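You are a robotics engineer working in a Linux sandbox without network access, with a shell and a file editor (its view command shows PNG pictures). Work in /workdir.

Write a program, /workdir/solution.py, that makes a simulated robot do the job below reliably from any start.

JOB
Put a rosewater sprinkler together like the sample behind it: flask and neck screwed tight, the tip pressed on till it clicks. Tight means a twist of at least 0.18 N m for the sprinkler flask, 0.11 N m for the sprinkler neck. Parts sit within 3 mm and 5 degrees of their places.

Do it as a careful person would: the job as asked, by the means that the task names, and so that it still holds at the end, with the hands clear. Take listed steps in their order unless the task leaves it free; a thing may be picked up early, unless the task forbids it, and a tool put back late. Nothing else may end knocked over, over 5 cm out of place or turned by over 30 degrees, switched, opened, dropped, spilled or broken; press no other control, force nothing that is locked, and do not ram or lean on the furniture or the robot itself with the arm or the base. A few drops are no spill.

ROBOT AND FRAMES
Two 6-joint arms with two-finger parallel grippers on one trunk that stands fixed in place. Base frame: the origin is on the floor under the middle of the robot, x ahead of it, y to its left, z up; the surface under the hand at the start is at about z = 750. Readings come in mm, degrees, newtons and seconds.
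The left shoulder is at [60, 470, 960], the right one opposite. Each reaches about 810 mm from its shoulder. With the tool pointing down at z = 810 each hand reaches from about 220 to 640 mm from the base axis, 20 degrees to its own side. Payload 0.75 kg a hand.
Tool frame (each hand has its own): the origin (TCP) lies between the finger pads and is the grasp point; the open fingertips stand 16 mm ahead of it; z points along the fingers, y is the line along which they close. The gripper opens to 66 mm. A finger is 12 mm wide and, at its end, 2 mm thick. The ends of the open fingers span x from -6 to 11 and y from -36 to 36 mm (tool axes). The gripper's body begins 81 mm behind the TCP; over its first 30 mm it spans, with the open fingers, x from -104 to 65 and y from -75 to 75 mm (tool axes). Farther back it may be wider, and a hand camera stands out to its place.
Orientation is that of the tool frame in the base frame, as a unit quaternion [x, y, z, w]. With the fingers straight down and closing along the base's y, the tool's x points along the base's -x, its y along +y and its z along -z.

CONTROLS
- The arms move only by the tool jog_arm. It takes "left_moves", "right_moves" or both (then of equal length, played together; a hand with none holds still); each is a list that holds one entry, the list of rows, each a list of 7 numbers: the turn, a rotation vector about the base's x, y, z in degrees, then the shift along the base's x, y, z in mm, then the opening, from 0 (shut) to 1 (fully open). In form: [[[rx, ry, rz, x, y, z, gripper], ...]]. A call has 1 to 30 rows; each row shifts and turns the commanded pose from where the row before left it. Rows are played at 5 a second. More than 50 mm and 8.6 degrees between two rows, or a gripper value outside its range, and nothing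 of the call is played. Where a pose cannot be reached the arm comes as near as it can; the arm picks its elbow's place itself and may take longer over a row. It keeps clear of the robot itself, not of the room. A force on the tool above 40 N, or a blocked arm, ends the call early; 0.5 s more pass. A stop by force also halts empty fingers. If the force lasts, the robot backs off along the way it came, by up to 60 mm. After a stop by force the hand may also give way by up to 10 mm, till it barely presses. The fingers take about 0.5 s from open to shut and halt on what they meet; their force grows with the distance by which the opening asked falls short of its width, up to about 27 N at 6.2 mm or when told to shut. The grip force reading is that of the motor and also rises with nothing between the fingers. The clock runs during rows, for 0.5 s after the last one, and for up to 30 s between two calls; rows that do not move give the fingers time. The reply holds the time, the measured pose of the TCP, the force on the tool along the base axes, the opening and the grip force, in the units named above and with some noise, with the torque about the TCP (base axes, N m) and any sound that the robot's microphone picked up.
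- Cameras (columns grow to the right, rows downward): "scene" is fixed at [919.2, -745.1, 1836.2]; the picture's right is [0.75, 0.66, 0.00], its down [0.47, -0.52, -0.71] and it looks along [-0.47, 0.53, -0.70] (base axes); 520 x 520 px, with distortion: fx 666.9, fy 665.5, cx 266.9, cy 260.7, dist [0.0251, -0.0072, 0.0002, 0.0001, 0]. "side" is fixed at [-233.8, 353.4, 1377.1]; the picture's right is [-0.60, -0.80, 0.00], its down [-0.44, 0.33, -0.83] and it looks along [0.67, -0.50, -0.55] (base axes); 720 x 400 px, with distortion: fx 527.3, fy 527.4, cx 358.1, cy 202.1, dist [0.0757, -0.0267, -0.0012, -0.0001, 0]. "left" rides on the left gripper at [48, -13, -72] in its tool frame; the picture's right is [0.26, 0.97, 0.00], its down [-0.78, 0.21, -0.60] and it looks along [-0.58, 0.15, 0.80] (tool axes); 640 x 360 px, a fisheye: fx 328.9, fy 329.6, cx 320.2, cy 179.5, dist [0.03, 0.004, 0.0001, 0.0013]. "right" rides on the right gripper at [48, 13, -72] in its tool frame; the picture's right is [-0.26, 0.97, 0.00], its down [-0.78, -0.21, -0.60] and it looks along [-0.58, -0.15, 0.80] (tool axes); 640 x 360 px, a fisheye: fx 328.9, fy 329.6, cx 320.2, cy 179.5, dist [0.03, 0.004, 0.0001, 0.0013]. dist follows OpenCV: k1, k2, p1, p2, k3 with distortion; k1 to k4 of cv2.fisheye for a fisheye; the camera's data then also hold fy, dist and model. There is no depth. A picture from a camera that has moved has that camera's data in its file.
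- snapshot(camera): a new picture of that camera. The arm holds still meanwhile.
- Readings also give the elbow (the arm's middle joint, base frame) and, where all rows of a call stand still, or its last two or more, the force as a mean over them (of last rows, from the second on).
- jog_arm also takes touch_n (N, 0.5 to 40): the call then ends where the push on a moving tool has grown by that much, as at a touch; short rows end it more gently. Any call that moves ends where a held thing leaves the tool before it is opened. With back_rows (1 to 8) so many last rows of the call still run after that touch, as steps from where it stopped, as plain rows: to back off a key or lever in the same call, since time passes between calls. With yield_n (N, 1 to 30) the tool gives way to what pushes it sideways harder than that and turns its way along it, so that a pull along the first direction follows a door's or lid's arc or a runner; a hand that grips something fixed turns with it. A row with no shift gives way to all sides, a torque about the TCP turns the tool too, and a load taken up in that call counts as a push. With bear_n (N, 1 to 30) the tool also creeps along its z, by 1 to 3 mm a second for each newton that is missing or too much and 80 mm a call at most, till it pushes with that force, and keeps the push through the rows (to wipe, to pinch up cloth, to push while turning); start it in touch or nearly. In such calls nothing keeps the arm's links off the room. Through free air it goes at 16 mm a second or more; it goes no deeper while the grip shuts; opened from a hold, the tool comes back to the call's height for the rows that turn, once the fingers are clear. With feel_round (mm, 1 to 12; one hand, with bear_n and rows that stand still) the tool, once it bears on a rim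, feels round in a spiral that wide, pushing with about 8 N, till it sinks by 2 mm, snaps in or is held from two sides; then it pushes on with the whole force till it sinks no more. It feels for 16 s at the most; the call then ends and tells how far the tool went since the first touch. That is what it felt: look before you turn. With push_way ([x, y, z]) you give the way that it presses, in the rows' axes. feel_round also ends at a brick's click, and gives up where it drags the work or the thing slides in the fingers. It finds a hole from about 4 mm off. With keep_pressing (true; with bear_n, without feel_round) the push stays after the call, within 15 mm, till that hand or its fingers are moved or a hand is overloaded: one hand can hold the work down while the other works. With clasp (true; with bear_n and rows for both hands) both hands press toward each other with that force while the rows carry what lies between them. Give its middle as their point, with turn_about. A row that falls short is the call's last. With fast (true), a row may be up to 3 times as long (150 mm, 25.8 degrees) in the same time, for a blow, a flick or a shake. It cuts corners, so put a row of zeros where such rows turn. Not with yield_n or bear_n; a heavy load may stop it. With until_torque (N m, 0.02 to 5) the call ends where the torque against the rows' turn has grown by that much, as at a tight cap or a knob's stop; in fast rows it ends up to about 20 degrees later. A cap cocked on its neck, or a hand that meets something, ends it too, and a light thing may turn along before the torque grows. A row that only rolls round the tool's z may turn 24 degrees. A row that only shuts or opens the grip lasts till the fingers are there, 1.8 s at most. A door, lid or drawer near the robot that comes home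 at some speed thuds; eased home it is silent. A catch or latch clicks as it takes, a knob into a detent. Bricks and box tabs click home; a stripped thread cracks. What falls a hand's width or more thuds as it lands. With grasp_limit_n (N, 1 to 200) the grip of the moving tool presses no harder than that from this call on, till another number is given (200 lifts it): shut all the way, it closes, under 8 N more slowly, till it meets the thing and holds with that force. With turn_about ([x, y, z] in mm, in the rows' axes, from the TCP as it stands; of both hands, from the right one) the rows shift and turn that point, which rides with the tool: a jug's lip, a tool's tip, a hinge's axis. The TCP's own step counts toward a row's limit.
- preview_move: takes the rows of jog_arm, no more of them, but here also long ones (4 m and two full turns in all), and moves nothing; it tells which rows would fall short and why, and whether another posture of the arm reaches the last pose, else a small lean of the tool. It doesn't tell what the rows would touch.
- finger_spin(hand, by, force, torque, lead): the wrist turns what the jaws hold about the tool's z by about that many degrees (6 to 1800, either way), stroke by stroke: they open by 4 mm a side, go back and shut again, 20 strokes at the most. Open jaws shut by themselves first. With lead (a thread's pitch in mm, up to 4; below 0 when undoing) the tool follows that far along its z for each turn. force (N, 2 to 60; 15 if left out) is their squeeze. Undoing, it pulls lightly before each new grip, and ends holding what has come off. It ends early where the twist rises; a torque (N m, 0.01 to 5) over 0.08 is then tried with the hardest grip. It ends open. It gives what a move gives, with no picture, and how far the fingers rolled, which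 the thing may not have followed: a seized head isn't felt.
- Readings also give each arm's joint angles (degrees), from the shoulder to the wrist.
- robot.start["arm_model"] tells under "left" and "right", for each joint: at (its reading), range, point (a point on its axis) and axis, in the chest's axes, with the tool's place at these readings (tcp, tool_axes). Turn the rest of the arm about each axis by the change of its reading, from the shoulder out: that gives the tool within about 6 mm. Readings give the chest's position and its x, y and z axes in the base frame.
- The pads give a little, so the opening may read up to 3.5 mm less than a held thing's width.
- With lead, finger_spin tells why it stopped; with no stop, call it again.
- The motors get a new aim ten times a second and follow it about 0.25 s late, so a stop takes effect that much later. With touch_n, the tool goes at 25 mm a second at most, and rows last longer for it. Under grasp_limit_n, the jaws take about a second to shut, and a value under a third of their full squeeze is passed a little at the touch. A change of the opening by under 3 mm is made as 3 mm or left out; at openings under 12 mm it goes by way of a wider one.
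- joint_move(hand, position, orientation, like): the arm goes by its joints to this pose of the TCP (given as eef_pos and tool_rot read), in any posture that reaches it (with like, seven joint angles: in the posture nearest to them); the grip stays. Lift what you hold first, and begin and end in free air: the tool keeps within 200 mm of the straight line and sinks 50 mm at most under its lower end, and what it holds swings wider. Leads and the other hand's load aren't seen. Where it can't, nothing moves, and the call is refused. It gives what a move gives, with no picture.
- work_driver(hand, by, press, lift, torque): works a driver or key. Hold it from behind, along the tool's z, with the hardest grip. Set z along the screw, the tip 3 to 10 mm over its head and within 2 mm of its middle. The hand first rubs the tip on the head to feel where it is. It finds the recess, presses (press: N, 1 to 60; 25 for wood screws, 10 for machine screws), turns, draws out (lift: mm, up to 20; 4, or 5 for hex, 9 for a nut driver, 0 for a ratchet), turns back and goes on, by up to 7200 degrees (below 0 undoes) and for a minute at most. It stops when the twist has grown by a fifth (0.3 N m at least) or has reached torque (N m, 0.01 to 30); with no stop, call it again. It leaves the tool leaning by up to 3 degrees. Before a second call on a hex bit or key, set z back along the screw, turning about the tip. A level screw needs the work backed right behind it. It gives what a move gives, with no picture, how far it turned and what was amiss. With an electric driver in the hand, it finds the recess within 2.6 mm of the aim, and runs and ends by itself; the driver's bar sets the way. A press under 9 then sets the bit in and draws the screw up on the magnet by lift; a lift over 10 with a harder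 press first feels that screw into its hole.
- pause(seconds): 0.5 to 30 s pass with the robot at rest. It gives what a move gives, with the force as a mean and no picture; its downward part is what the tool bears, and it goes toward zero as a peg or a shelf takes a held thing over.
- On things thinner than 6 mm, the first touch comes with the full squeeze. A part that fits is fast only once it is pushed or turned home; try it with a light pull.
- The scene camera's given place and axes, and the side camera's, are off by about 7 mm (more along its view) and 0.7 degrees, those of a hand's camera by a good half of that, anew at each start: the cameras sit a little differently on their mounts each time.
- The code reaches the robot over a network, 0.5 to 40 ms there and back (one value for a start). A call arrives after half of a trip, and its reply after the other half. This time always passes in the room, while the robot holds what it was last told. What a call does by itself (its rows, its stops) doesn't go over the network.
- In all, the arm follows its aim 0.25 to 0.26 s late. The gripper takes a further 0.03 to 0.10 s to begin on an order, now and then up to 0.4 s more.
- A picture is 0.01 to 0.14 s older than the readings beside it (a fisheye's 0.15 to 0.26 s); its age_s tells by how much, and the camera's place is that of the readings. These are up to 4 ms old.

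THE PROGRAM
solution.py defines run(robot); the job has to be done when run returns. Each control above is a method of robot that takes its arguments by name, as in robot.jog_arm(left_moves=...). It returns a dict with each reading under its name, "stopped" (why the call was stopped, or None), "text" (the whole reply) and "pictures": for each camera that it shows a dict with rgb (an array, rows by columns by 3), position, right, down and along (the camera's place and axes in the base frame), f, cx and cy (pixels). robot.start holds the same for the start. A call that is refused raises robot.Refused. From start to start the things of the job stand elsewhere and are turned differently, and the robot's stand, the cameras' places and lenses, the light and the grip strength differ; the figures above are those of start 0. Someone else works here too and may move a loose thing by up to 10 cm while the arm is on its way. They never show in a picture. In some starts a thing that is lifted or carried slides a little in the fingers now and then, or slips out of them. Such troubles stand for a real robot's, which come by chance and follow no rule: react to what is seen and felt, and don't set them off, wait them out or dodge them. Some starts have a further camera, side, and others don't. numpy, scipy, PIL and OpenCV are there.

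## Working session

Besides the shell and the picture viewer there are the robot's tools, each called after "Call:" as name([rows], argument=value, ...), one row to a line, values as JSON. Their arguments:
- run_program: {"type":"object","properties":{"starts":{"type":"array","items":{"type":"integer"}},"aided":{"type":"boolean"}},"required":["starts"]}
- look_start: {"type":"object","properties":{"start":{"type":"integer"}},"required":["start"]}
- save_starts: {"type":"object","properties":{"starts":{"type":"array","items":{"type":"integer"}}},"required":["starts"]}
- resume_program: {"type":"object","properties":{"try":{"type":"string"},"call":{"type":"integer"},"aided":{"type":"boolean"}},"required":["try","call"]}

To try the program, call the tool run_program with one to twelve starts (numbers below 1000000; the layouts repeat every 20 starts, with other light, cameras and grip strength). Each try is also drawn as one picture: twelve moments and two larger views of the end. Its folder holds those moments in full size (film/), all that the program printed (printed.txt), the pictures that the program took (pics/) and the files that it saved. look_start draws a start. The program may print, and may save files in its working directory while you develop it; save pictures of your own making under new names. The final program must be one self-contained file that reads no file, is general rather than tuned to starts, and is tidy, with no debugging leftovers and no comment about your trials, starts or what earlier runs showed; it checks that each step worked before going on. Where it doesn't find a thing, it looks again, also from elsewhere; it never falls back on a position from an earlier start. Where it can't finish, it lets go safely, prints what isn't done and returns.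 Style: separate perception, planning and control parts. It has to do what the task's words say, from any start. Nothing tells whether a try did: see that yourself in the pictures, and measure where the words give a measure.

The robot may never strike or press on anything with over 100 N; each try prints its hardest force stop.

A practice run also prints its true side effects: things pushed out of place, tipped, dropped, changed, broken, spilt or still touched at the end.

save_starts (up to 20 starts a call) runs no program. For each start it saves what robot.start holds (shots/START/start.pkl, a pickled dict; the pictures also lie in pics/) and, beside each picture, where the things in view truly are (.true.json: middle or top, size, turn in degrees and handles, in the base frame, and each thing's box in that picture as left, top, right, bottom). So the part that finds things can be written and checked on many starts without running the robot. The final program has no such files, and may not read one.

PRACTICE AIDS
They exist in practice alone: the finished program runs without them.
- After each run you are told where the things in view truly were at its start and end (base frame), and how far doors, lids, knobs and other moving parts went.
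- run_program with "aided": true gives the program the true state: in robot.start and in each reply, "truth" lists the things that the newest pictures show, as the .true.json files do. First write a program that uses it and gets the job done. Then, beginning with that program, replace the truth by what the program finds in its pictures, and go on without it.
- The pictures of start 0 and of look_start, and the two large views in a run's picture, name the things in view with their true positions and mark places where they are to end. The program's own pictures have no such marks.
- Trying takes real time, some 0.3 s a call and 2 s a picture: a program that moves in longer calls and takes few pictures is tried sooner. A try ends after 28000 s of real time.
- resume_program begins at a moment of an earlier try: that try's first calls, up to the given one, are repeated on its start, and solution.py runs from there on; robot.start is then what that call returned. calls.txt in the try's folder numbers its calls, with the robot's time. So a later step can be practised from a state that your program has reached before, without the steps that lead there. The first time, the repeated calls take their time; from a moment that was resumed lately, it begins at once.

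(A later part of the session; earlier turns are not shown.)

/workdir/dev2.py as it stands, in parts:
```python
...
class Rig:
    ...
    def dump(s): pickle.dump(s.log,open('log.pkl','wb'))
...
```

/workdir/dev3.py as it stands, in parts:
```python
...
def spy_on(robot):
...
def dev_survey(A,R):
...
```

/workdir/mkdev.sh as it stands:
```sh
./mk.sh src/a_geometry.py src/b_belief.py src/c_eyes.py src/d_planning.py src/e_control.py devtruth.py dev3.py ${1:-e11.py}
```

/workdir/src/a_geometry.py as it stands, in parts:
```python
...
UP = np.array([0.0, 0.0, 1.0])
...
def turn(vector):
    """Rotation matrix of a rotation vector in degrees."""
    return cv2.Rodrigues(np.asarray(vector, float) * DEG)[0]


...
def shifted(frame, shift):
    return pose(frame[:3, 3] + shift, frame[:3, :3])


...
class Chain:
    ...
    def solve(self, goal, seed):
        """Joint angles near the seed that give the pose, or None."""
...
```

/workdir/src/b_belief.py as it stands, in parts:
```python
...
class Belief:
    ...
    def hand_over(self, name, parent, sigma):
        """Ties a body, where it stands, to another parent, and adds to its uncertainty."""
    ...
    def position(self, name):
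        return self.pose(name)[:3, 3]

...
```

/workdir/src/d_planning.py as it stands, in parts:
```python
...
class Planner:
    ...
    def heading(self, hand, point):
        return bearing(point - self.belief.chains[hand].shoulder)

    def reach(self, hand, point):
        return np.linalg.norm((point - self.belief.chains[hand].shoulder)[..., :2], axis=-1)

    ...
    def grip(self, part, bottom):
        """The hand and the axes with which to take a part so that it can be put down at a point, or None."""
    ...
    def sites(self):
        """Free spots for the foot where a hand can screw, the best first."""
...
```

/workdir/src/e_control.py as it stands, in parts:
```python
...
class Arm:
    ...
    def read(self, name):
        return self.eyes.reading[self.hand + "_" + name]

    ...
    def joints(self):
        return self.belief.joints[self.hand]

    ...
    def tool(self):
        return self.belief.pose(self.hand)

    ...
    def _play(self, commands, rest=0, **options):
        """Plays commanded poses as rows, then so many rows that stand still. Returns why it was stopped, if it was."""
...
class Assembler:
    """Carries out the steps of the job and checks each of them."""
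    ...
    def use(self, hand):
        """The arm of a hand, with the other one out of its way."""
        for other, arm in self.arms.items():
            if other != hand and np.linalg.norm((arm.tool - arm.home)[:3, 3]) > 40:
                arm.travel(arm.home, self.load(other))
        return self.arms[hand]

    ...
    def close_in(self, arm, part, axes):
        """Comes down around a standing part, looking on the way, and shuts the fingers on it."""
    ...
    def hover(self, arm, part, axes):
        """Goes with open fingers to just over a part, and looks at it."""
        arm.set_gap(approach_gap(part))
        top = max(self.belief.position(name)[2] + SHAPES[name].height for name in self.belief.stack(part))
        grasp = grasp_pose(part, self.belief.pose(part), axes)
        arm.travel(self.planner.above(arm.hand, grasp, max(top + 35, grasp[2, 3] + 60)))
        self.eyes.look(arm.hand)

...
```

View /workdir/v/a.png

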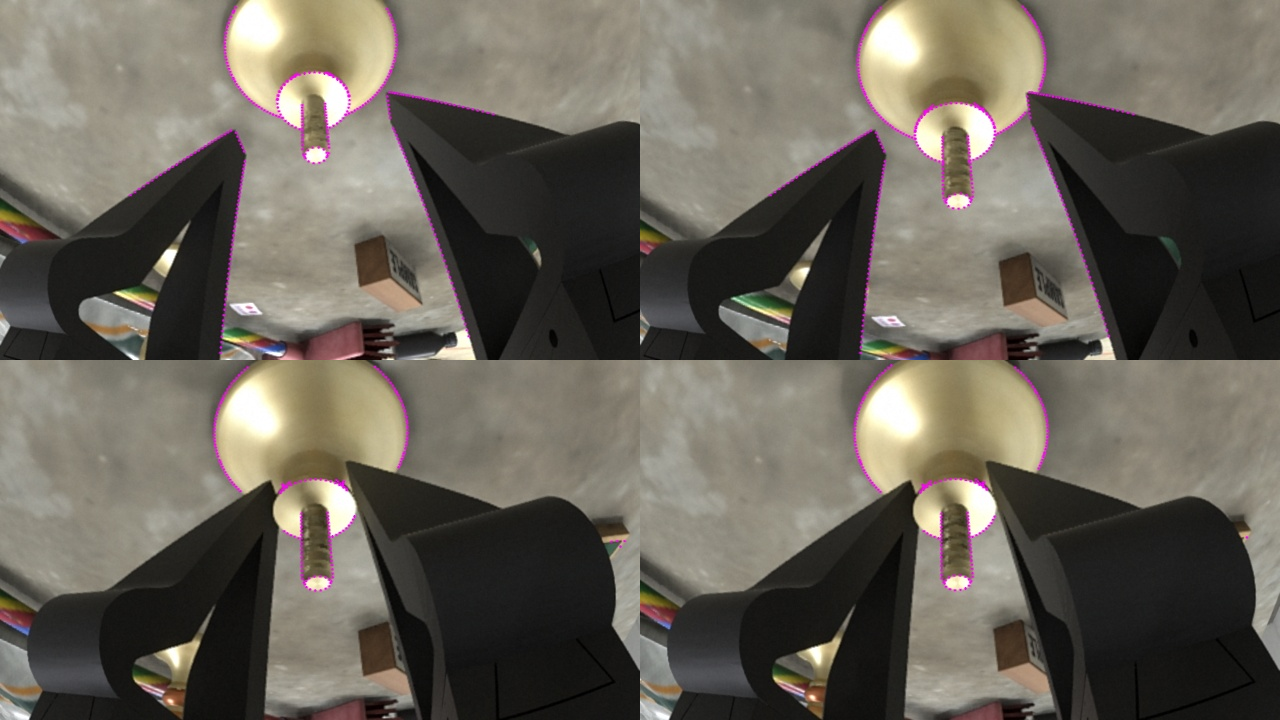

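```bash
cd /workdir && cat > e13.py <<'E'
def run(robot):
    R=spy_on(robot); A=Assembler(R); B=A.belief; P=A.planner
    try:
        dev_survey(A,R); site=P.sites()[0]; print('site',site,B.position('foot'))
        _,hand,axes=P.grip('foot',site); arm=A.use(hand); A.hover(arm,'foot',axes); A.close_in(arm,'foot',axes); B.hand_over('foot',hand,A.IN_HAND)
        ch=arm.chain; z0=arm.tool[2,3]
        def show(tag):
            print(tag,'d %.0f dz %.1f'%(P.reach(hand,arm.tool[:3,3]),arm.tool[2,3]-z0),'q',arm.joints[:5],'lag',(ch.solve(arm.command,arm.joints)-arm.joints)[:5],arm.read('force'))
        show('start'); T=arm.command
        for i in range(14):
            if arm._play([shifted(arm.command,2.5*k*UP) for k in(1,2)],rest=1): break
            show('up')
            if arm.tool[2,3]-z0>30: break
        inward_=-turn(UP*P.heading(hand,arm.tool[:3,3]))[:,0]
        arm._play([shifted(arm.command,(T[2,3]+12-arm.command[2,3])*k/10*UP) for k in range(1,11)],rest=1); show('down')
        for i in range(8):
            if arm._play([shifted(arm.command,2.5*k*inward_) for k in(1,2,3,4)],rest=1): break
            show('in')
    finally: pickle.dump(R.log,open('log.pkl','wb'))
E
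./mkdev.sh e13.py
```

```text
(no output)
```

Call:
run_program(starts=[4,17,1], aided=true)

```text
start 4: the program ran to its end; ended at 112 s after 57 calls; force stops 0; side effects: sp foot is still touched; picture: runs/027_start4/film.png
truly, at the start (base frame, mm): sprinkler foot middle [462.0, -33.0, 783.0], turned 68.0 degrees; copper bead middle [350.0, -215.0, 777.0], turned 111.0 degrees; green petal collar middle [382.0, 145.0, 775.0], turned 57.0 degrees; sprinkler flask middle [432.0, 221.0, 808.0], turned 57.0 degrees; sprinkler neck middle [372.0, -270.0, 811.0], turned 111.0 degrees; pierced sprinkler tip middle [328.0, -159.0, 776.0], turned 111.0 degrees; small peg board middle [407.0, 183.0, 764.0], turned -123.0 degrees; sample sign middle [527.0, 163.0, 769.0], turned -95.0 degrees; long peg board middle [350.0, -215.0, 764.0], turned -69.0 degrees; water jug middle [400.0, -450.0, 855.0], turned -70.0 degrees; sample sprinkler middle [670.0, 55.0, 879.0], turned 70.0 degrees; white paper wrapper middle [721.0, 172.0, 751.0], its own corners [[725.0, 147.0, 750.0], [744.0, 182.0, 750.0], [717.0, 197.0, 750.0], [699.0, 161.0, 750.0]], 100% lying open
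truly, at the end (base frame, mm): sprinkler foot middle [404.0, -95.0, 784.0], turned 69.0 degrees; copper bead middle [350.0, -215.0, 777.0], turned 111.0 degrees; green petal collar middle [382.0, 145.0, 775.0], turned 57.0 degrees; sprinkler flask middle [432.0, 221.0, 808.0], turned 57.0 degrees; sprinkler neck middle [372.0, -270.0, 811.0], turned 111.0 degrees; pierced sprinkler tip middle [328.0, -159.0, 776.0], turned 111.0 degrees; long peg board middle [350.0, -215.0, 764.0], turned -69.0 degrees; small peg board middle [407.0, 183.0, 764.0], turned -123.0 degrees; sample sign middle [527.0, 163.0, 769.0], turned -95.0 degrees; sample sprinkler middle [670.0, 55.0, 879.0], turned 70.0 degrees; water jug middle [400.0, -450.0, 855.0], turned -70.0 degrees; white paper wrapper middle [721.0, 172.0, 751.0], its own corners [[725.0, 147.0, 750.0], [744.0, 182.0, 750.0], [717.0, 197.0, 750.0], [699.0, 161.0, 750.0]], 100% lying open
site [329.09 -33.21 750.  ] [457.56 -32.12 749.98]
  look 9 #26 r foot:0.34 fing:0.66
  look 10 #28 r foot:0.40 fing:0.66
  look 11 #30 r foot:0.40 fing:0.65
start d 589 dz 0.0 q [46.23 50.97 60.11  5.1  57.01] lag [-0.11 -1.25 -0.11 -0.16 -0.25] [-2.7, -2.4, 0.9]
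up d 589 dz 0.1 q [46.23 50.95 60.11  5.1  57.12] lag [-0.1  -1.65 -0.32 -0.19  0.26] [2.2, 3.9, -3.1]
up d 587 dz 0.1 q [46.23 50.94 60.03  4.93 57.94] lag [-0.11 -2.04 -0.47 -0.05  0.07] [0.1, -0.1, -5.5]
up d 584 dz 0.1 q [46.23 50.9  60.01  4.92 58.81] lag [-0.1  -2.39 -0.69 -0.08 -0.15] [-1.7, -1.4, -7.1]
up d 583 dz 0.5 q [46.22 50.85 59.98  4.9  59.21] lag [-0.09 -2.72 -0.94 -0.09  0.09] [2.3, 3.1, -7.8]
up d 581 dz 0.9 q [46.21 50.8  59.95  4.87 59.91] lag [-0.08 -3.04 -1.2  -0.09  0.05] [1.8, 1.7, -9.6]
up d 580 dz 3.0 q [46.2  50.66 59.76  4.89 60.66] lag [-0.07 -3.25 -1.34 -0.15 -0.02] [1.8, 2.1, -10.5]
up d 581 dz 8.8 q [46.23 50.39 59.1   4.82 61.51] lag [-0.1  -3.33 -1.02 -0.11 -0.19] [1.7, 2.5, -10.7]
up d 581 dz 13.0 q [46.2  50.05 58.91  4.82 62.11] lag [-0.08 -3.32 -1.19 -0.13 -0.1 ] [0.7, 2.0, -11.7]
up d 581 dz 17.9 q [46.17 49.81 58.4   4.77 62.83] lag [-0.05 -3.39 -1.06 -0.12 -0.12] [1.4, 1.3, -9.6]
up d 582 dz 22.0 q [46.2  49.55 58.07  4.72 63.39] lag [-0.08 -3.43 -1.15 -0.09  0.03] [1.8, 2.4, -10.4]
up d 583 dz 27.8 q [46.19 49.39 57.22  4.7  64.41] lag [-0.06 -3.56 -0.74 -0.1  -0.27] [1.6, 2.5, -11.1]
up d 583 dz 33.7 q [46.18 48.91 56.98  4.68 65.08] lag [-0.06 -3.35 -0.96 -0.11 -0.21] [2.1, 2.4, -11.6]
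down d 588 dz 12.2 q [46.19 49.9  59.65  4.71 59.06] lag [-0.07 -1.16 -0.18  0.15 -0.79] [-3.2, -3.1, -3.2]
in d 577 dz 0.1 q [46.16 49.   63.82  4.94 56.5 ] lag [-0.06 -2.55  0.06  0.05 -0.34] [12.2, 11.4, -6.3]
in d 567 dz 0.1 q [46.14 46.89 67.93  5.05 54.51] lag [-0.07 -2.58  0.04  0.07 -0.29] [10.0, 9.8, -6.1]
in d 557 dz 0.3 q [46.14 44.96 71.65  5.13 52.84] lag [-0.1  -2.66  0.15  0.12 -0.43] [9.9, 10.3, -6.1]
in d 547 dz 0.3 q [46.14 43.2  75.09  5.23 51.21] lag [-0.13 -2.82  0.34  0.16 -0.5 ] [9.1, 10.7, -7.0]
in d 537 dz 0.4 q [46.14 41.45 78.48  5.4  49.53] lag [-0.17 -2.9   0.41  0.12 -0.43] [8.9, 10.6, -6.8]
in d 526 dz 0.5 q [46.13 39.61 81.96  5.48 48.1 ] lag [-0.2  -2.83  0.22  0.18 -0.53] [7.8, 8.6, -8.0]
in d 517 dz 0.4 q [46.14 38.1  84.91  5.63 46.78] lag [-0.24 -3.02  0.45  0.19 -0.66] [7.6, 8.2, -8.9]
in d 506 dz 0.5 q [46.09 36.38 88.18  5.8  45.28] lag [-0.23 -2.95  0.23  0.17 -0.57] [7.2, 8.1, -8.9]

start 17: the program ran to its end; ended at 119 s after 58 calls; force stops 0; side effects: sp foot is still touched; picture: runs/027_start17/film.png
truly, at the start (base frame, mm): sprinkler foot middle [497.0, 49.0, 783.0], turned 70.0 degrees; copper bead middle [458.0, -159.0, 777.0], turned 66.0 degrees; green petal collar middle [369.0, 140.0, 775.0], turned 92.0 degrees; sprinkler flask middle [365.0, 230.0, 808.0], turned 92.0 degrees; sprinkler neck middle [433.0, -214.0, 811.0], turned 66.0 degrees; pierced sprinkler tip middle [483.0, -104.0, 776.0], turned 66.0 degrees; small peg board middle [367.0, 185.0, 764.0], turned -88.0 degrees; sample sprinkler middle [591.0, 266.0, 879.0], turned 57.0 degrees; long peg board middle [458.0, -159.0, 764.0], turned -114.0 degrees; water jug middle [450.0, -400.0, 855.0], turned -70.0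 degrees; sample sign middle [691.0, 58.0, 769.0], turned -75.0 degrees
truly, at the end (base frame, mm): sprinkler foot middle [439.0, 107.0, 788.0], turned 71.0 degrees; copper bead middle [458.0, -159.0, 777.0], turned 66.0 degrees; green petal collar middle [361.0, 143.0, 775.0], turned 89.0 degrees; sprinkler flask middle [362.0, 233.0, 808.0], turned 88.0 degrees; sprinkler neck middle [433.0, -214.0, 811.0], turned 66.0 degrees; pierced sprinkler tip middle [483.0, -104.0, 776.0], turned 66.0 degrees; small peg board middle [360.0, 188.0, 764.0], turned -92.0 degrees; sample sprinkler middle [591.0, 266.0, 879.0], turned 57.0 degrees; sample sign middle [691.0, 58.0, 769.0], turned -75.0 degrees; long peg board middle [458.0, -159.0, 764.0], turned -114.0 degrees; water jug middle [450.0, -400.0, 855.0], turned -70.0 degrees; white paper wrapper middle [771.0, 222.0, 751.0], its own corners [[775.0, 197.0, 750.0], [794.0, 232.0, 750.0], [767.0, 247.0, 750.0], [749.0, 211.0, 750.0]], 100% lying open; red and green broom middle [815.0, -71.0, 774.0], turned 16.0 degrees
site [354.37 -49.51 750.  ] [494.02  50.03 750.  ]
  look 9 #28 l long:0.51 foot:0.38 fing:0.59
  look 10 #30 l long:0.49 foot:0.37 fing:0.57
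  look 11 #32 l foot:0.38 fing:0.57
start d 601 dz 0.0 q [46.11 48.24 67.91 -4.9  42.5 ] lag [ 0.05 -1.54 -0.62 -0.06  0.23] [4.9, -4.2, 0.5]
up d 600 dz -0.1 q [46.1  48.21 67.91 -4.88 42.79] lag [ 0.05 -1.97 -0.79 -0.02  0.55] [4.5, -4.4, -1.5]
up d 597 dz -0.2 q [46.1  48.13 67.95 -4.87 43.51] lag [ 0.05 -2.33 -1.01  0.02  0.45] [5.1, -5.3, -4.3]
up d 595 dz 0.3 q [46.1  48.02 67.9  -4.78 44.3 ] lag [ 0.06 -2.66 -1.16 -0.02  0.29] [3.3, -3.2, -7.0]
up d 594 dz 1.4 q [46.09 47.87 67.88 -4.8  44.87] lag [ 0.06 -2.93 -1.35  0.06  0.35] [4.5, -4.6, -7.3]
up d 592 dz 3.3 q [46.11 47.65 67.81 -4.71 45.59] lag [ 0.04 -3.12 -1.53  0.02  0.29] [1.6, -1.8, -11.1]
up d 593 dz 7.7 q [46.1  47.25 67.67 -4.71 46.15] lag [ 0.05 -3.12 -1.64  0.07  0.39] [0.7, -2.0, -11.5]
up d 593 dz 13.5 q [46.12 46.86 67.23 -4.7  46.89] lag [ 0.04 -3.12 -1.49  0.11  0.31] [0.8, -1.9, -10.8]
up d 593 dz 18.3 q [46.12 46.42 67.07 -4.64 47.58] lag [ 0.03 -3.06 -1.62  0.1   0.3 ] [1.9, -1.5, -11.4]
up d 594 dz 23.6 q [46.12 46.   66.8  -4.59 48.18] lag [ 0.03 -3.   -1.68  0.1   0.38] [4.1, -2.9, -11.5]
up d 593 dz 28.5 q [46.12 45.56 66.61 -4.5  48.88] lag [ 0.04 -2.92 -1.82  0.05  0.37] [2.4, -2.1, -11.3]
up d 594 dz 33.5 q [46.13 45.21 66.25 -4.47 49.62] lag [ 0.02 -2.92 -1.82  0.08  0.34] [0.9, -1.1, -10.7]
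down d 602 dz 19.4 q [46.12 46.59 67.2  -4.68 44.49] lag [ 0.03 -0.96 -0.33 -0.15 -0.28] [1.1, -0.5, -2.0]
in d 587 dz 0.4 q [46.13 46.33 71.29 -4.8  42.41] lag [ 0.06 -2.74 -0.52 -0.22 -0.06] [10.4, -9.9, -8.3]
in d 577 dz 0.4 q [46.16 44.5  74.86 -4.97 40.76] lag [ 0.07 -2.84 -0.41 -0.25 -0.16] [9.5, -9.1, -9.0]
in d 566 dz 0.5 q [46.18 42.69 78.38 -5.3  39.16] lag [ 0.09 -2.87 -0.42 -0.13 -0.21] [9.0, -9.1, -10.3]
in d 556 dz 0.6 q [46.22 40.96 81.72 -5.47 37.63] lag [ 0.09 -2.91 -0.42 -0.18 -0.24] [8.5, -8.7, -10.5]
in d 547 dz 0.5 q [46.29 39.42 84.77 -5.72 36.09] lag [ 0.07 -3.07 -0.26 -0.16 -0.19] [7.9, -7.8, -10.4]
in d 537 dz 1.8 q [46.36 37.67 87.87 -5.97 34.73] lag [ 0.03 -2.97 -0.26 -0.16 -0.27] [8.9, -7.3, -10.7]
in d 527 dz 3.9 q [46.36 35.89 90.86 -6.29 33.31] lag [ 0.09 -2.8  -0.26 -0.09 -0.22] [8.4, -8.8, -9.7]
in d 518 dz 5.0 q [46.37 34.45 93.35 -6.53 32.29] lag [ 0.12 -2.93  0.14 -0.13 -0.51] [9.0, -7.9, -9.7]

start 1: the program ran to its end; ended at 116 s after 57 calls; force stops 0; side effects: sp foot is still touched; picture: runs/027_start1/film.png
truly, at the start (base frame, mm): sprinkler foot middle [459.0, 1.0, 783.0], turned 78.0 degrees; copper bead middle [362.0, -175.0, 777.0], turned 117.0 degrees; green petal collar middle [389.0, 184.0, 775.0], turned 70.0 degrees; sprinkler flask middle [420.0, 269.0, 808.0], turned 70.0 degrees; sprinkler neck middle [389.0, -228.0, 811.0], turned 117.0 degrees; pierced sprinkler tip middle [335.0, -121.0, 776.0], turned 117.0 degrees; long peg board middle [362.0, -175.0, 764.0], turned -63.0 degrees; small peg board middle [404.0, 227.0, 764.0], turned -110.0 degrees; water jug middle [400.0, -400.0, 855.0], turned -70.0 degrees; sample sprinkler middle [629.0, 205.0, 879.0], turned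 91.0 degrees; sample sign middle [582.0, 54.0, 769.0], turned -120.0 degrees
truly, at the end (base frame, mm): sprinkler foot middle [404.0, 66.0, 784.0], turned 77.0 degrees; copper bead middle [362.0, -175.0, 777.0], turned 117.0 degrees; green petal collar middle [389.0, 184.0, 775.0], turned 70.0 degrees; sprinkler flask middle [420.0, 269.0, 808.0], turned 70.0 degrees; sprinkler neck middle [389.0, -228.0, 811.0], turned 117.0 degrees; pierced sprinkler tip middle [335.0, -121.0, 776.0], turned 117.0 degrees; small peg board middle [404.0, 227.0, 764.0], turned -110.0 degrees; sample sign middle [582.0, 54.0, 769.0], turned -120.0 degrees; long peg board middle [362.0, -175.0, 764.0], turned -63.0 degrees; sample sprinkler middle [629.0, 205.0, 879.0], turned 91.0 degrees; water jug middle [400.0, -400.0, 855.0], turned -70.0 degrees; white paper wrapper middle [721.0, 222.0, 751.0], its own corners [[725.0, 197.0, 750.0], [744.0, 232.0, 750.0], [717.0, 247.0, 750.0], [699.0, 211.0, 750.0]], 100% lying open; red and green broom middle [765.0, -71.0, 774.0], turned 16.0 degrees
9.54 64.76  0.57 44.85] lag [-0.15 -1.23 -0.6   0.02  0.22] [4.4, -5.5, -1.2]
up d 609 dz 0.1 q [49.75 49.53 64.77  0.6  44.88] lag [-0.13 -1.66 -0.77 -0.01  0.8 ] [8.5, -10.6, -3.7]
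up d 606 dz 0.1 q [49.72 49.4  64.84  0.68 45.64] lag [-0.1  -1.97 -1.03 -0.1   0.66] [5.0, -6.0, -5.3]
up d 604 dz 0.2 q [49.71 49.33 64.78  0.71 46.49] lag [-0.1  -2.32 -1.19 -0.14  0.44] [2.6, -2.9, -7.2]
up d 602 dz 0.5 q [49.7  49.27 64.73  0.69 47.16] lag [-0.08 -2.66 -1.37 -0.12  0.41] [2.3, -2.7, -9.7]
up d 600 dz 0.5 q [49.69 49.19 64.71  0.7  48.02] lag [-0.08 -2.98 -1.59 -0.13  0.2 ] [0.3, -1.3, -10.5]
up d 598 dz 1.0 q [49.7  49.13 64.63  0.69 48.63] lag [-0.09 -3.32 -1.78 -0.13  0.25] [2.2, -3.4, -12.0]
up d 599 dz 3.6 q [49.7  49.05 64.21  0.67 49.33] lag [-0.09 -3.61 -1.65 -0.12  0.21] [3.8, -3.7, -13.2]
up d 598 dz 4.4 q [49.68 49.   64.06  0.69 49.88] lag [-0.07 -3.92 -1.82 -0.14  0.34] [5.3, -6.1, -14.4]
up d 597 dz 6.2 q [49.68 48.95 63.71  0.69 50.62] lag [-0.06 -4.23 -1.8  -0.14  0.29] [5.7, -6.7, -14.7]
up d 597 dz 8.9 q [49.65 48.87 63.28  0.68 51.31] lag [-0.03 -4.49 -1.73 -0.14  0.3 ] [7.7, -8.5, -15.3]
up d 597 dz 10.0 q [49.64 48.83 63.06  0.68 51.92] lag [-0.02 -4.78 -1.89 -0.15  0.39] [9.0, -10.2, -16.7]
up d 598 dz 13.2 q [49.64 48.81 62.46  0.68 52.58] lag [-0.02 -5.07 -1.68 -0.16  0.44] [11.9, -14.5, -17.7]
up d 597 dz 16.1 q [49.63 48.69 62.03  0.71 53.42] lag [-0.01 -5.25 -1.68 -0.19  0.33] [11.0, -13.6, -18.1]
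up d 597 dz 18.9 q [49.61 48.64 61.51  0.7  54.23] lag [ 0.   -5.5  -1.6  -0.19  0.26] [10.2, -13.3, -18.4]
down d 606 dz 8.3 q [49.67 48.61 64.71  0.7  46.59] lag [-0.06 -1.35 -0.98 -0.11 -0.04] [3.9, -4.7, -4.4]
in d 596 dz 0.4 q [49.66 47.57 68.3   0.71 44.62] lag [-0.05 -2.44 -0.47 -0.11 -0.05] [9.5, -12.5, -5.4]
in d 585 dz 0.4 q [49.66 45.61 72.13  0.68 42.82] lag [-0.05 -2.49 -0.45 -0.06 -0.09] [9.7, -12.3, -7.1]
in d 576 dz 0.7 q [49.69 43.81 75.61  0.69 41.2 ] lag [-0.08 -2.59 -0.29 -0.04 -0.2 ] [9.9, -11.0, -6.9]
in d 565 dz 0.3 q [49.68 42.06 79.08  0.7  39.57] lag [-0.07 -2.67 -0.3  -0.03 -0.2 ] [9.3, -10.4, -7.7]
in d 555 dz 0.5 q [49.65 40.29 82.53  0.77 37.81] lag [-0.05 -2.65 -0.43 -0.07 -0.  ] [8.7, -10.5, -7.9]
in d 544 dz 0.6 q [49.64 38.64 85.69  0.8  36.49] lag [-0.04 -2.69 -0.42 -0.07 -0.17] [8.0, -9.9, -9.2]
in d 534 dz 0.7 q [49.65 37.05 88.69  0.78 35.32] lag [-0.05 -2.74 -0.35 -0.03 -0.43] [8.3, -10.0, -9.5]
in d 524 dz 0.6 q [49.68 35.51 91.71  0.78 33.8 ] lag [-0.08 -2.8  -0.4   0.   -0.28] [8.4, -9.3, -9.3]
```

```bash
cd /workdir && cut -c1-200 runs/027_start*/printed.txt
```

```text
site [353.37  48.42 750.  ] [455.79   0.74 749.96]
  look 9 #27 l long:0.44 bead:0.45 tip:0.40 foot:0.37 fing:0.58
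  look 10 #29 l long:0.49 tip:0.35 foot:0.38 fing:0.58
  look 11 #31 l long:0.46 foot:0.38 fing:0.57
start d 609 dz 0.0 q [49.76 49.54 64.76  0.57 44.85] lag [-0.15 -1.23 -0.6   0.02  0.22] [4.4, -5.5, -1.2]
up d 609 dz 0.1 q [49.75 49.53 64.77  0.6  44.88] lag [-0.13 -1.66 -0.77 -0.01  0.8 ] [8.5, -10.6, -3.7]
up d 606 dz 0.1 q [49.72 49.4  64.84  0.68 45.64] lag [-0.1  -1.97 -1.03 -0.1   0.66] [5.0, -6.0, -5.3]
up d 604 dz 0.2 q [49.71 49.33 64.78  0.71 46.49] lag [-0.1  -2.32 -1.19 -0.14  0.44] [2.6, -2.9, -7.2]
up d 602 dz 0.5 q [49.7  49.27 64.73  0.69 47.16] lag [-0.08 -2.66 -1.37 -0.12  0.41] [2.3, -2.7, -9.7]
up d 600 dz 0.5 q [49.69 49.19 64.71  0.7  48.02] lag [-0.08 -2.98 -1.59 -0.13  0.2 ] [0.3, -1.3, -10.5]
up d 598 dz 1.0 q [49.7  49.13 64.63  0.69 48.63] lag [-0.09 -3.32 -1.78 -0.13  0.25] [2.2, -3.4, -12.0]
up d 599 dz 3.6 q [49.7  49.05 64.21  0.67 49.33] lag [-0.09 -3.61 -1.65 -0.12  0.21] [3.8, -3.7, -13.2]
up d 598 dz 4.4 q [49.68 49.   64.06  0.69 49.88] lag [-0.07 -3.92 -1.82 -0.14  0.34] [5.3, -6.1, -14.4]
up d 597 dz 6.2 q [49.68 48.95 63.71  0.69 50.62] lag [-0.06 -4.23 -1.8  -0.14  0.29] [5.7, -6.7, -14.7]
up d 597 dz 8.9 q [49.65 48.87 63.28  0.68 51.31] lag [-0.03 -4.49 -1.73 -0.14  0.3 ] [7.7, -8.5, -15.3]
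up d 597 dz 10.0 q [49.64 48.83 63.06  0.68 51.92] lag [-0.02 -4.78 -1.89 -0.15  0.39] [9.0, -10.2, -16.7]
up d 598 dz 13.2 q [49.64 48.81 62.46  0.68 52.58] lag [-0.02 -5.07 -1.68 -0.16  0.44] [11.9, -14.5, -17.7]
up d 597 dz 16.1 q [49.63 48.69 62.03  0.71 53.42] lag [-0.01 -5.25 -1.68 -0.19  0.33] [11.0, -13.6, -18.1]
up d 597 dz 18.9 q [49.61 48.64 61.51  0.7  54.23] lag [ 0.   -5.5  -1.6  -0.19  0.26] [10.2, -13.3, -18.4]
down d 606 dz 8.3 q [49.67 48.61 64.71  0.7  46.59] lag [-0.06 -1.35 -0.98 -0.11 -0.04] [3.9, -4.7, -4.4]
in d 596 dz 0.4 q [49.66 47.57 68.3   0.71 44.62] lag [-0.05 -2.44 -0.47 -0.11 -0.05] [9.5, -12.5, -5.4]
in d 585 dz 0.4 q [49.66 45.61 72.13  0.68 42.82] lag [-0.05 -2.49 -0.45 -0.06 -0.09] [9.7, -12.3, -7.1]
in d 576 dz 0.7 q [49.69 43.81 75.61  0.69 41.2 ] lag [-0.08 -2.59 -0.29 -0.04 -0.2 ] [9.9, -11.0, -6.9]
in d 565 dz 0.3 q [49.68 42.06 79.08  0.7  39.57] lag [-0.07 -2.67 -0.3  -0.03 -0.2 ] [9.3, -10.4, -7.7]
in d 555 dz 0.5 q [49.65 40.29 82.53  0.77 37.81] lag [-0.05 -2.65 -0.43 -0.07 -0.  ] [8.7, -10.5, -7.9]
in d 544 dz 0.6 q [49.64 38.64 85.69  0.8  36.49] lag [-0.04 -2.69 -0.42 -0.07 -0.17] [8.0, -9.9, -9.2]
in d 534 dz 0.7 q [49.65 37.05 88.69  0.78 35.32] lag [-0.05 -2.74 -0.35 -0.03 -0.43] [8.3, -10.0, -9.5]
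in d 524 dz 0.6 q [49.68 35.51 91.71  0.78 33.8 ] lag [-0.08 -2.8  -0.4   0.   -0.28] [8.4, -9.3, -9.3]
site [354.37 -49.51 750.  ] [494.02  50.03 750.  ]
  look 9 #28 l long:0.51 foot:0.38 fing:0.59
  look 10 #30 l long:0.49 foot:0.37 fing:0.57
  look 11 #32 l foot:0.38 fing:0.57
start d 601 dz 0.0 q [46.11 48.24 67.91 -4.9  42.5 ] lag [ 0.05 -1.54 -0.62 -0.06  0.23] [4.9, -4.2, 0.5]
up d 600 dz -0.1 q [46.1  48.21 67.91 -4.88 42.79] lag [ 0.05 -1.97 -0.79 -0.02  0.55] [4.5, -4.4, -1.5]
up d 597 dz -0.2 q [46.1  48.13 67.95 -4.87 43.51] lag [ 0.05 -2.33 -1.01  0.02  0.45] [5.1, -5.3, -4.3]
up d 595 dz 0.3 q [46.1  48.02 67.9  -4.78 44.3 ] lag [ 0.06 -2.66 -1.16 -0.02  0.29] [3.3, -3.2, -7.0]
up d 594 dz 1.4 q [46.09 47.87 67.88 -4.8  44.87] lag [ 0.06 -2.93 -1.35  0.06  0.35] [4.5, -4.6, -7.3]
up d 592 dz 3.3 q [46.11 47.65 67.81 -4.71 45.59] lag [ 0.04 -3.12 -1.53  0.02  0.29] [1.6, -1.8, -11.1]
up d 593 dz 7.7 q [46.1  47.25 67.67 -4.71 46.15] lag [ 0.05 -3.12 -1.64  0.07  0.39] [0.7, -2.0, -11.5]
up d 593 dz 13.5 q [46.12 46.86 67.23 -4.7  46.89] lag [ 0.04 -3.12 -1.49  0.11  0.31] [0.8, -1.9, -10.8]
up d 593 dz 18.3 q [46.12 46.42 67.07 -4.64 47.58] lag [ 0.03 -3.06 -1.62  0.1   0.3 ] [1.9, -1.5, -11.4]
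up d 594 dz 23.6 q [46.12 46.   66.8  -4.59 48.18] lag [ 0.03 -3.   -1.68  0.1   0.38] [4.1, -2.9, -11.5]
up d 593 dz 28.5 q [46.12 45.56 66.61 -4.5  48.88] lag [ 0.04 -2.92 -1.82  0.05  0.37] [2.4, -2.1, -11.3]
up d 594 dz 33.5 q [46.13 45.21 66.25 -4.47 49.62] lag [ 0.02 -2.92 -1.82  0.08  0.34] [0.9, -1.1, -10.7]
down d 602 dz 19.4 q [46.12 46.59 67.2  -4.68 44.49] lag [ 0.03 -0.96 -0.33 -0.15 -0.28] [1.1, -0.5, -2.0]
in d 587 dz 0.4 q [46.13 46.33 71.29 -4.8  42.41] lag [ 0.06 -2.74 -0.52 -0.22 -0.06] [10.4, -9.9, -8.3]
in d 577 dz 0.4 q [46.16 44.5  74.86 -4.97 40.76] lag [ 0.07 -2.84 -0.41 -0.25 -0.16] [9.5, -9.1, -9.0]
in d 566 dz 0.5 q [46.18 42.69 78.38 -5.3  39.16] lag [ 0.09 -2.87 -0.42 -0.13 -0.21] [9.0, -9.1, -10.3]
in d 556 dz 0.6 q [46.22 40.96 81.72 -5.47 37.63] lag [ 0.09 -2.91 -0.42 -0.18 -0.24] [8.5, -8.7, -10.5]
in d 547 dz 0.5 q [46.29 39.42 84.77 -5.72 36.09] lag [ 0.07 -3.07 -0.26 -0.16 -0.19] [7.9, -7.8, -10.4]
in d 537 dz 1.8 q [46.36 37.67 87.87 -5.97 34.73] lag [ 0.03 -2.97 -0.26 -0.16 -0.27] [8.9, -7.3, -10.7]
in d 527 dz 3.9 q [46.36 35.89 90.86 -6.29 33.31] lag [ 0.09 -2.8  -0.26 -0.09 -0.22] [8.4, -8.8, -9.7]
in d 518 dz 5.0 q [46.37 34.45 93.35 -6.53 32.29] lag [ 0.12 -2.93  0.14 -0.13 -0.51] [9.0, -7.9, -9.7]
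site [329.09 -33.21 750.  ] [457.56 -32.12 749.98]
  look 9 #26 r foot:0.34 fing:0.66
  look 10 #28 r foot:0.40 fing:0.66
  look 11 #30 r foot:0.40 fing:0.65
start d 589 dz 0.0 q [46.23 50.97 60.11  5.1  57.01] lag [-0.11 -1.25 -0.11 -0.16 -0.25] [-2.7, -2.4, 0.9]
up d 589 dz 0.1 q [46.23 50.95 60.11  5.1  57.12] lag [-0.1  -1.65 -0.32 -0.19  0.26] [2.2, 3.9, -3.1]
up d 587 dz 0.1 q [46.23 50.94 60.03  4.93 57.94] lag [-0.11 -2.04 -0.47 -0.05  0.07] [0.1, -0.1, -5.5]
up d 584 dz 0.1 q [46.23 50.9  60.01  4.92 58.81] lag [-0.1  -2.39 -0.69 -0.08 -0.15] [-1.7, -1.4, -7.1]
up d 583 dz 0.5 q [46.22 50.85 59.98  4.9  59.21] lag [-0.09 -2.72 -0.94 -0.09  0.09] [2.3, 3.1, -7.8]
up d 581 dz 0.9 q [46.21 50.8  59.95  4.87 59.91] lag [-0.08 -3.04 -1.2  -0.09  0.05] [1.8, 1.7, -9.6]
up d 580 dz 3.0 q [46.2  50.66 59.76  4.89 60.66] lag [-0.07 -3.25 -1.34 -0.15 -0.02] [1.8, 2.1, -10.5]
up d 581 dz 8.8 q [46.23 50.39 59.1   4.82 61.51] lag [-0.1  -3.33 -1.02 -0.11 -0.19] [1.7, 2.5, -10.7]
up d 581 dz 13.0 q [46.2  50.05 58.91  4.82 62.11] lag [-0.08 -3.32 -1.19 -0.13 -0.1 ] [0.7, 2.0, -11.7]
up d 581 dz 17.9 q [46.17 49.81 58.4   4.77 62.83] lag [-0.05 -3.39 -1.06 -0.12 -0.12] [1.4, 1.3, -9.6]
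up d 582 dz 22.0 q [46.2  49.55 58.07  4.72 63.39] lag [-0.08 -3.43 -1.15 -0.09  0.03] [1.8, 2.4, -10.4]
up d 583 dz 27.8 q [46.19 49.39 57.22  4.7  64.41] lag [-0.06 -3.56 -0.74 -0.1  -0.27] [1.6, 2.5, -11.1]
up d 583 dz 33.7 q [46.18 48.91 56.98  4.68 65.08] lag [-0.06 -3.35 -0.96 -0.11 -0.21] [2.1, 2.4, -11.6]
down d 588 dz 12.2 q [46.19 49.9  59.65  4.71 59.06] lag [-0.07 -1.16 -0.18  0.15 -0.79] [-3.2, -3.1, -3.2]
in d 577 dz 0.1 q [46.16 49.   63.82  4.94 56.5 ] lag [-0.06 -2.55  0.06  0.05 -0.34] [12.2, 11.4, -6.3]
in d 567 dz 0.1 q [46.14 46.89 67.93  5.05 54.51] lag [-0.07 -2.58  0.04  0.07 -0.29] [10.0, 9.8, -6.1]
in d 557 dz 0.3 q [46.14 44.96 71.65  5.13 52.84] lag [-0.1  -2.66  0.15  0.12 -0.43] [9.9, 10.3, -6.1]
in d 547 dz 0.3 q [46.14 43.2  75.09  5.23 51.21] lag [-0.13 -2.82  0.34  0.16 -0.5 ] [9.1, 10.7, -7.0]
in d 537 dz 0.4 q [46.14 41.45 78.48  5.4  49.53] lag [-0.17 -2.9   0.41  0.12 -0.43] [8.9, 10.6, -6.8]
in d 526 dz 0.5 q [46.13 39.61 81.96  5.48 48.1 ] lag [-0.2  -2.83  0.22  0.18 -0.53] [7.8, 8.6, -8.0]
in d 517 dz 0.4 q [46.14 38.1  84.91  5.63 46.78] lag [-0.24 -3.02  0.45  0.19 -0.66] [7.6, 8.2, -8.9]
in d 506 dz 0.5 q [46.09 36.38 88.18  5.8  45.28] lag [-0.23 -2.95  0.23  0.17 -0.57] [7.2, 8.1, -8.9]
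```

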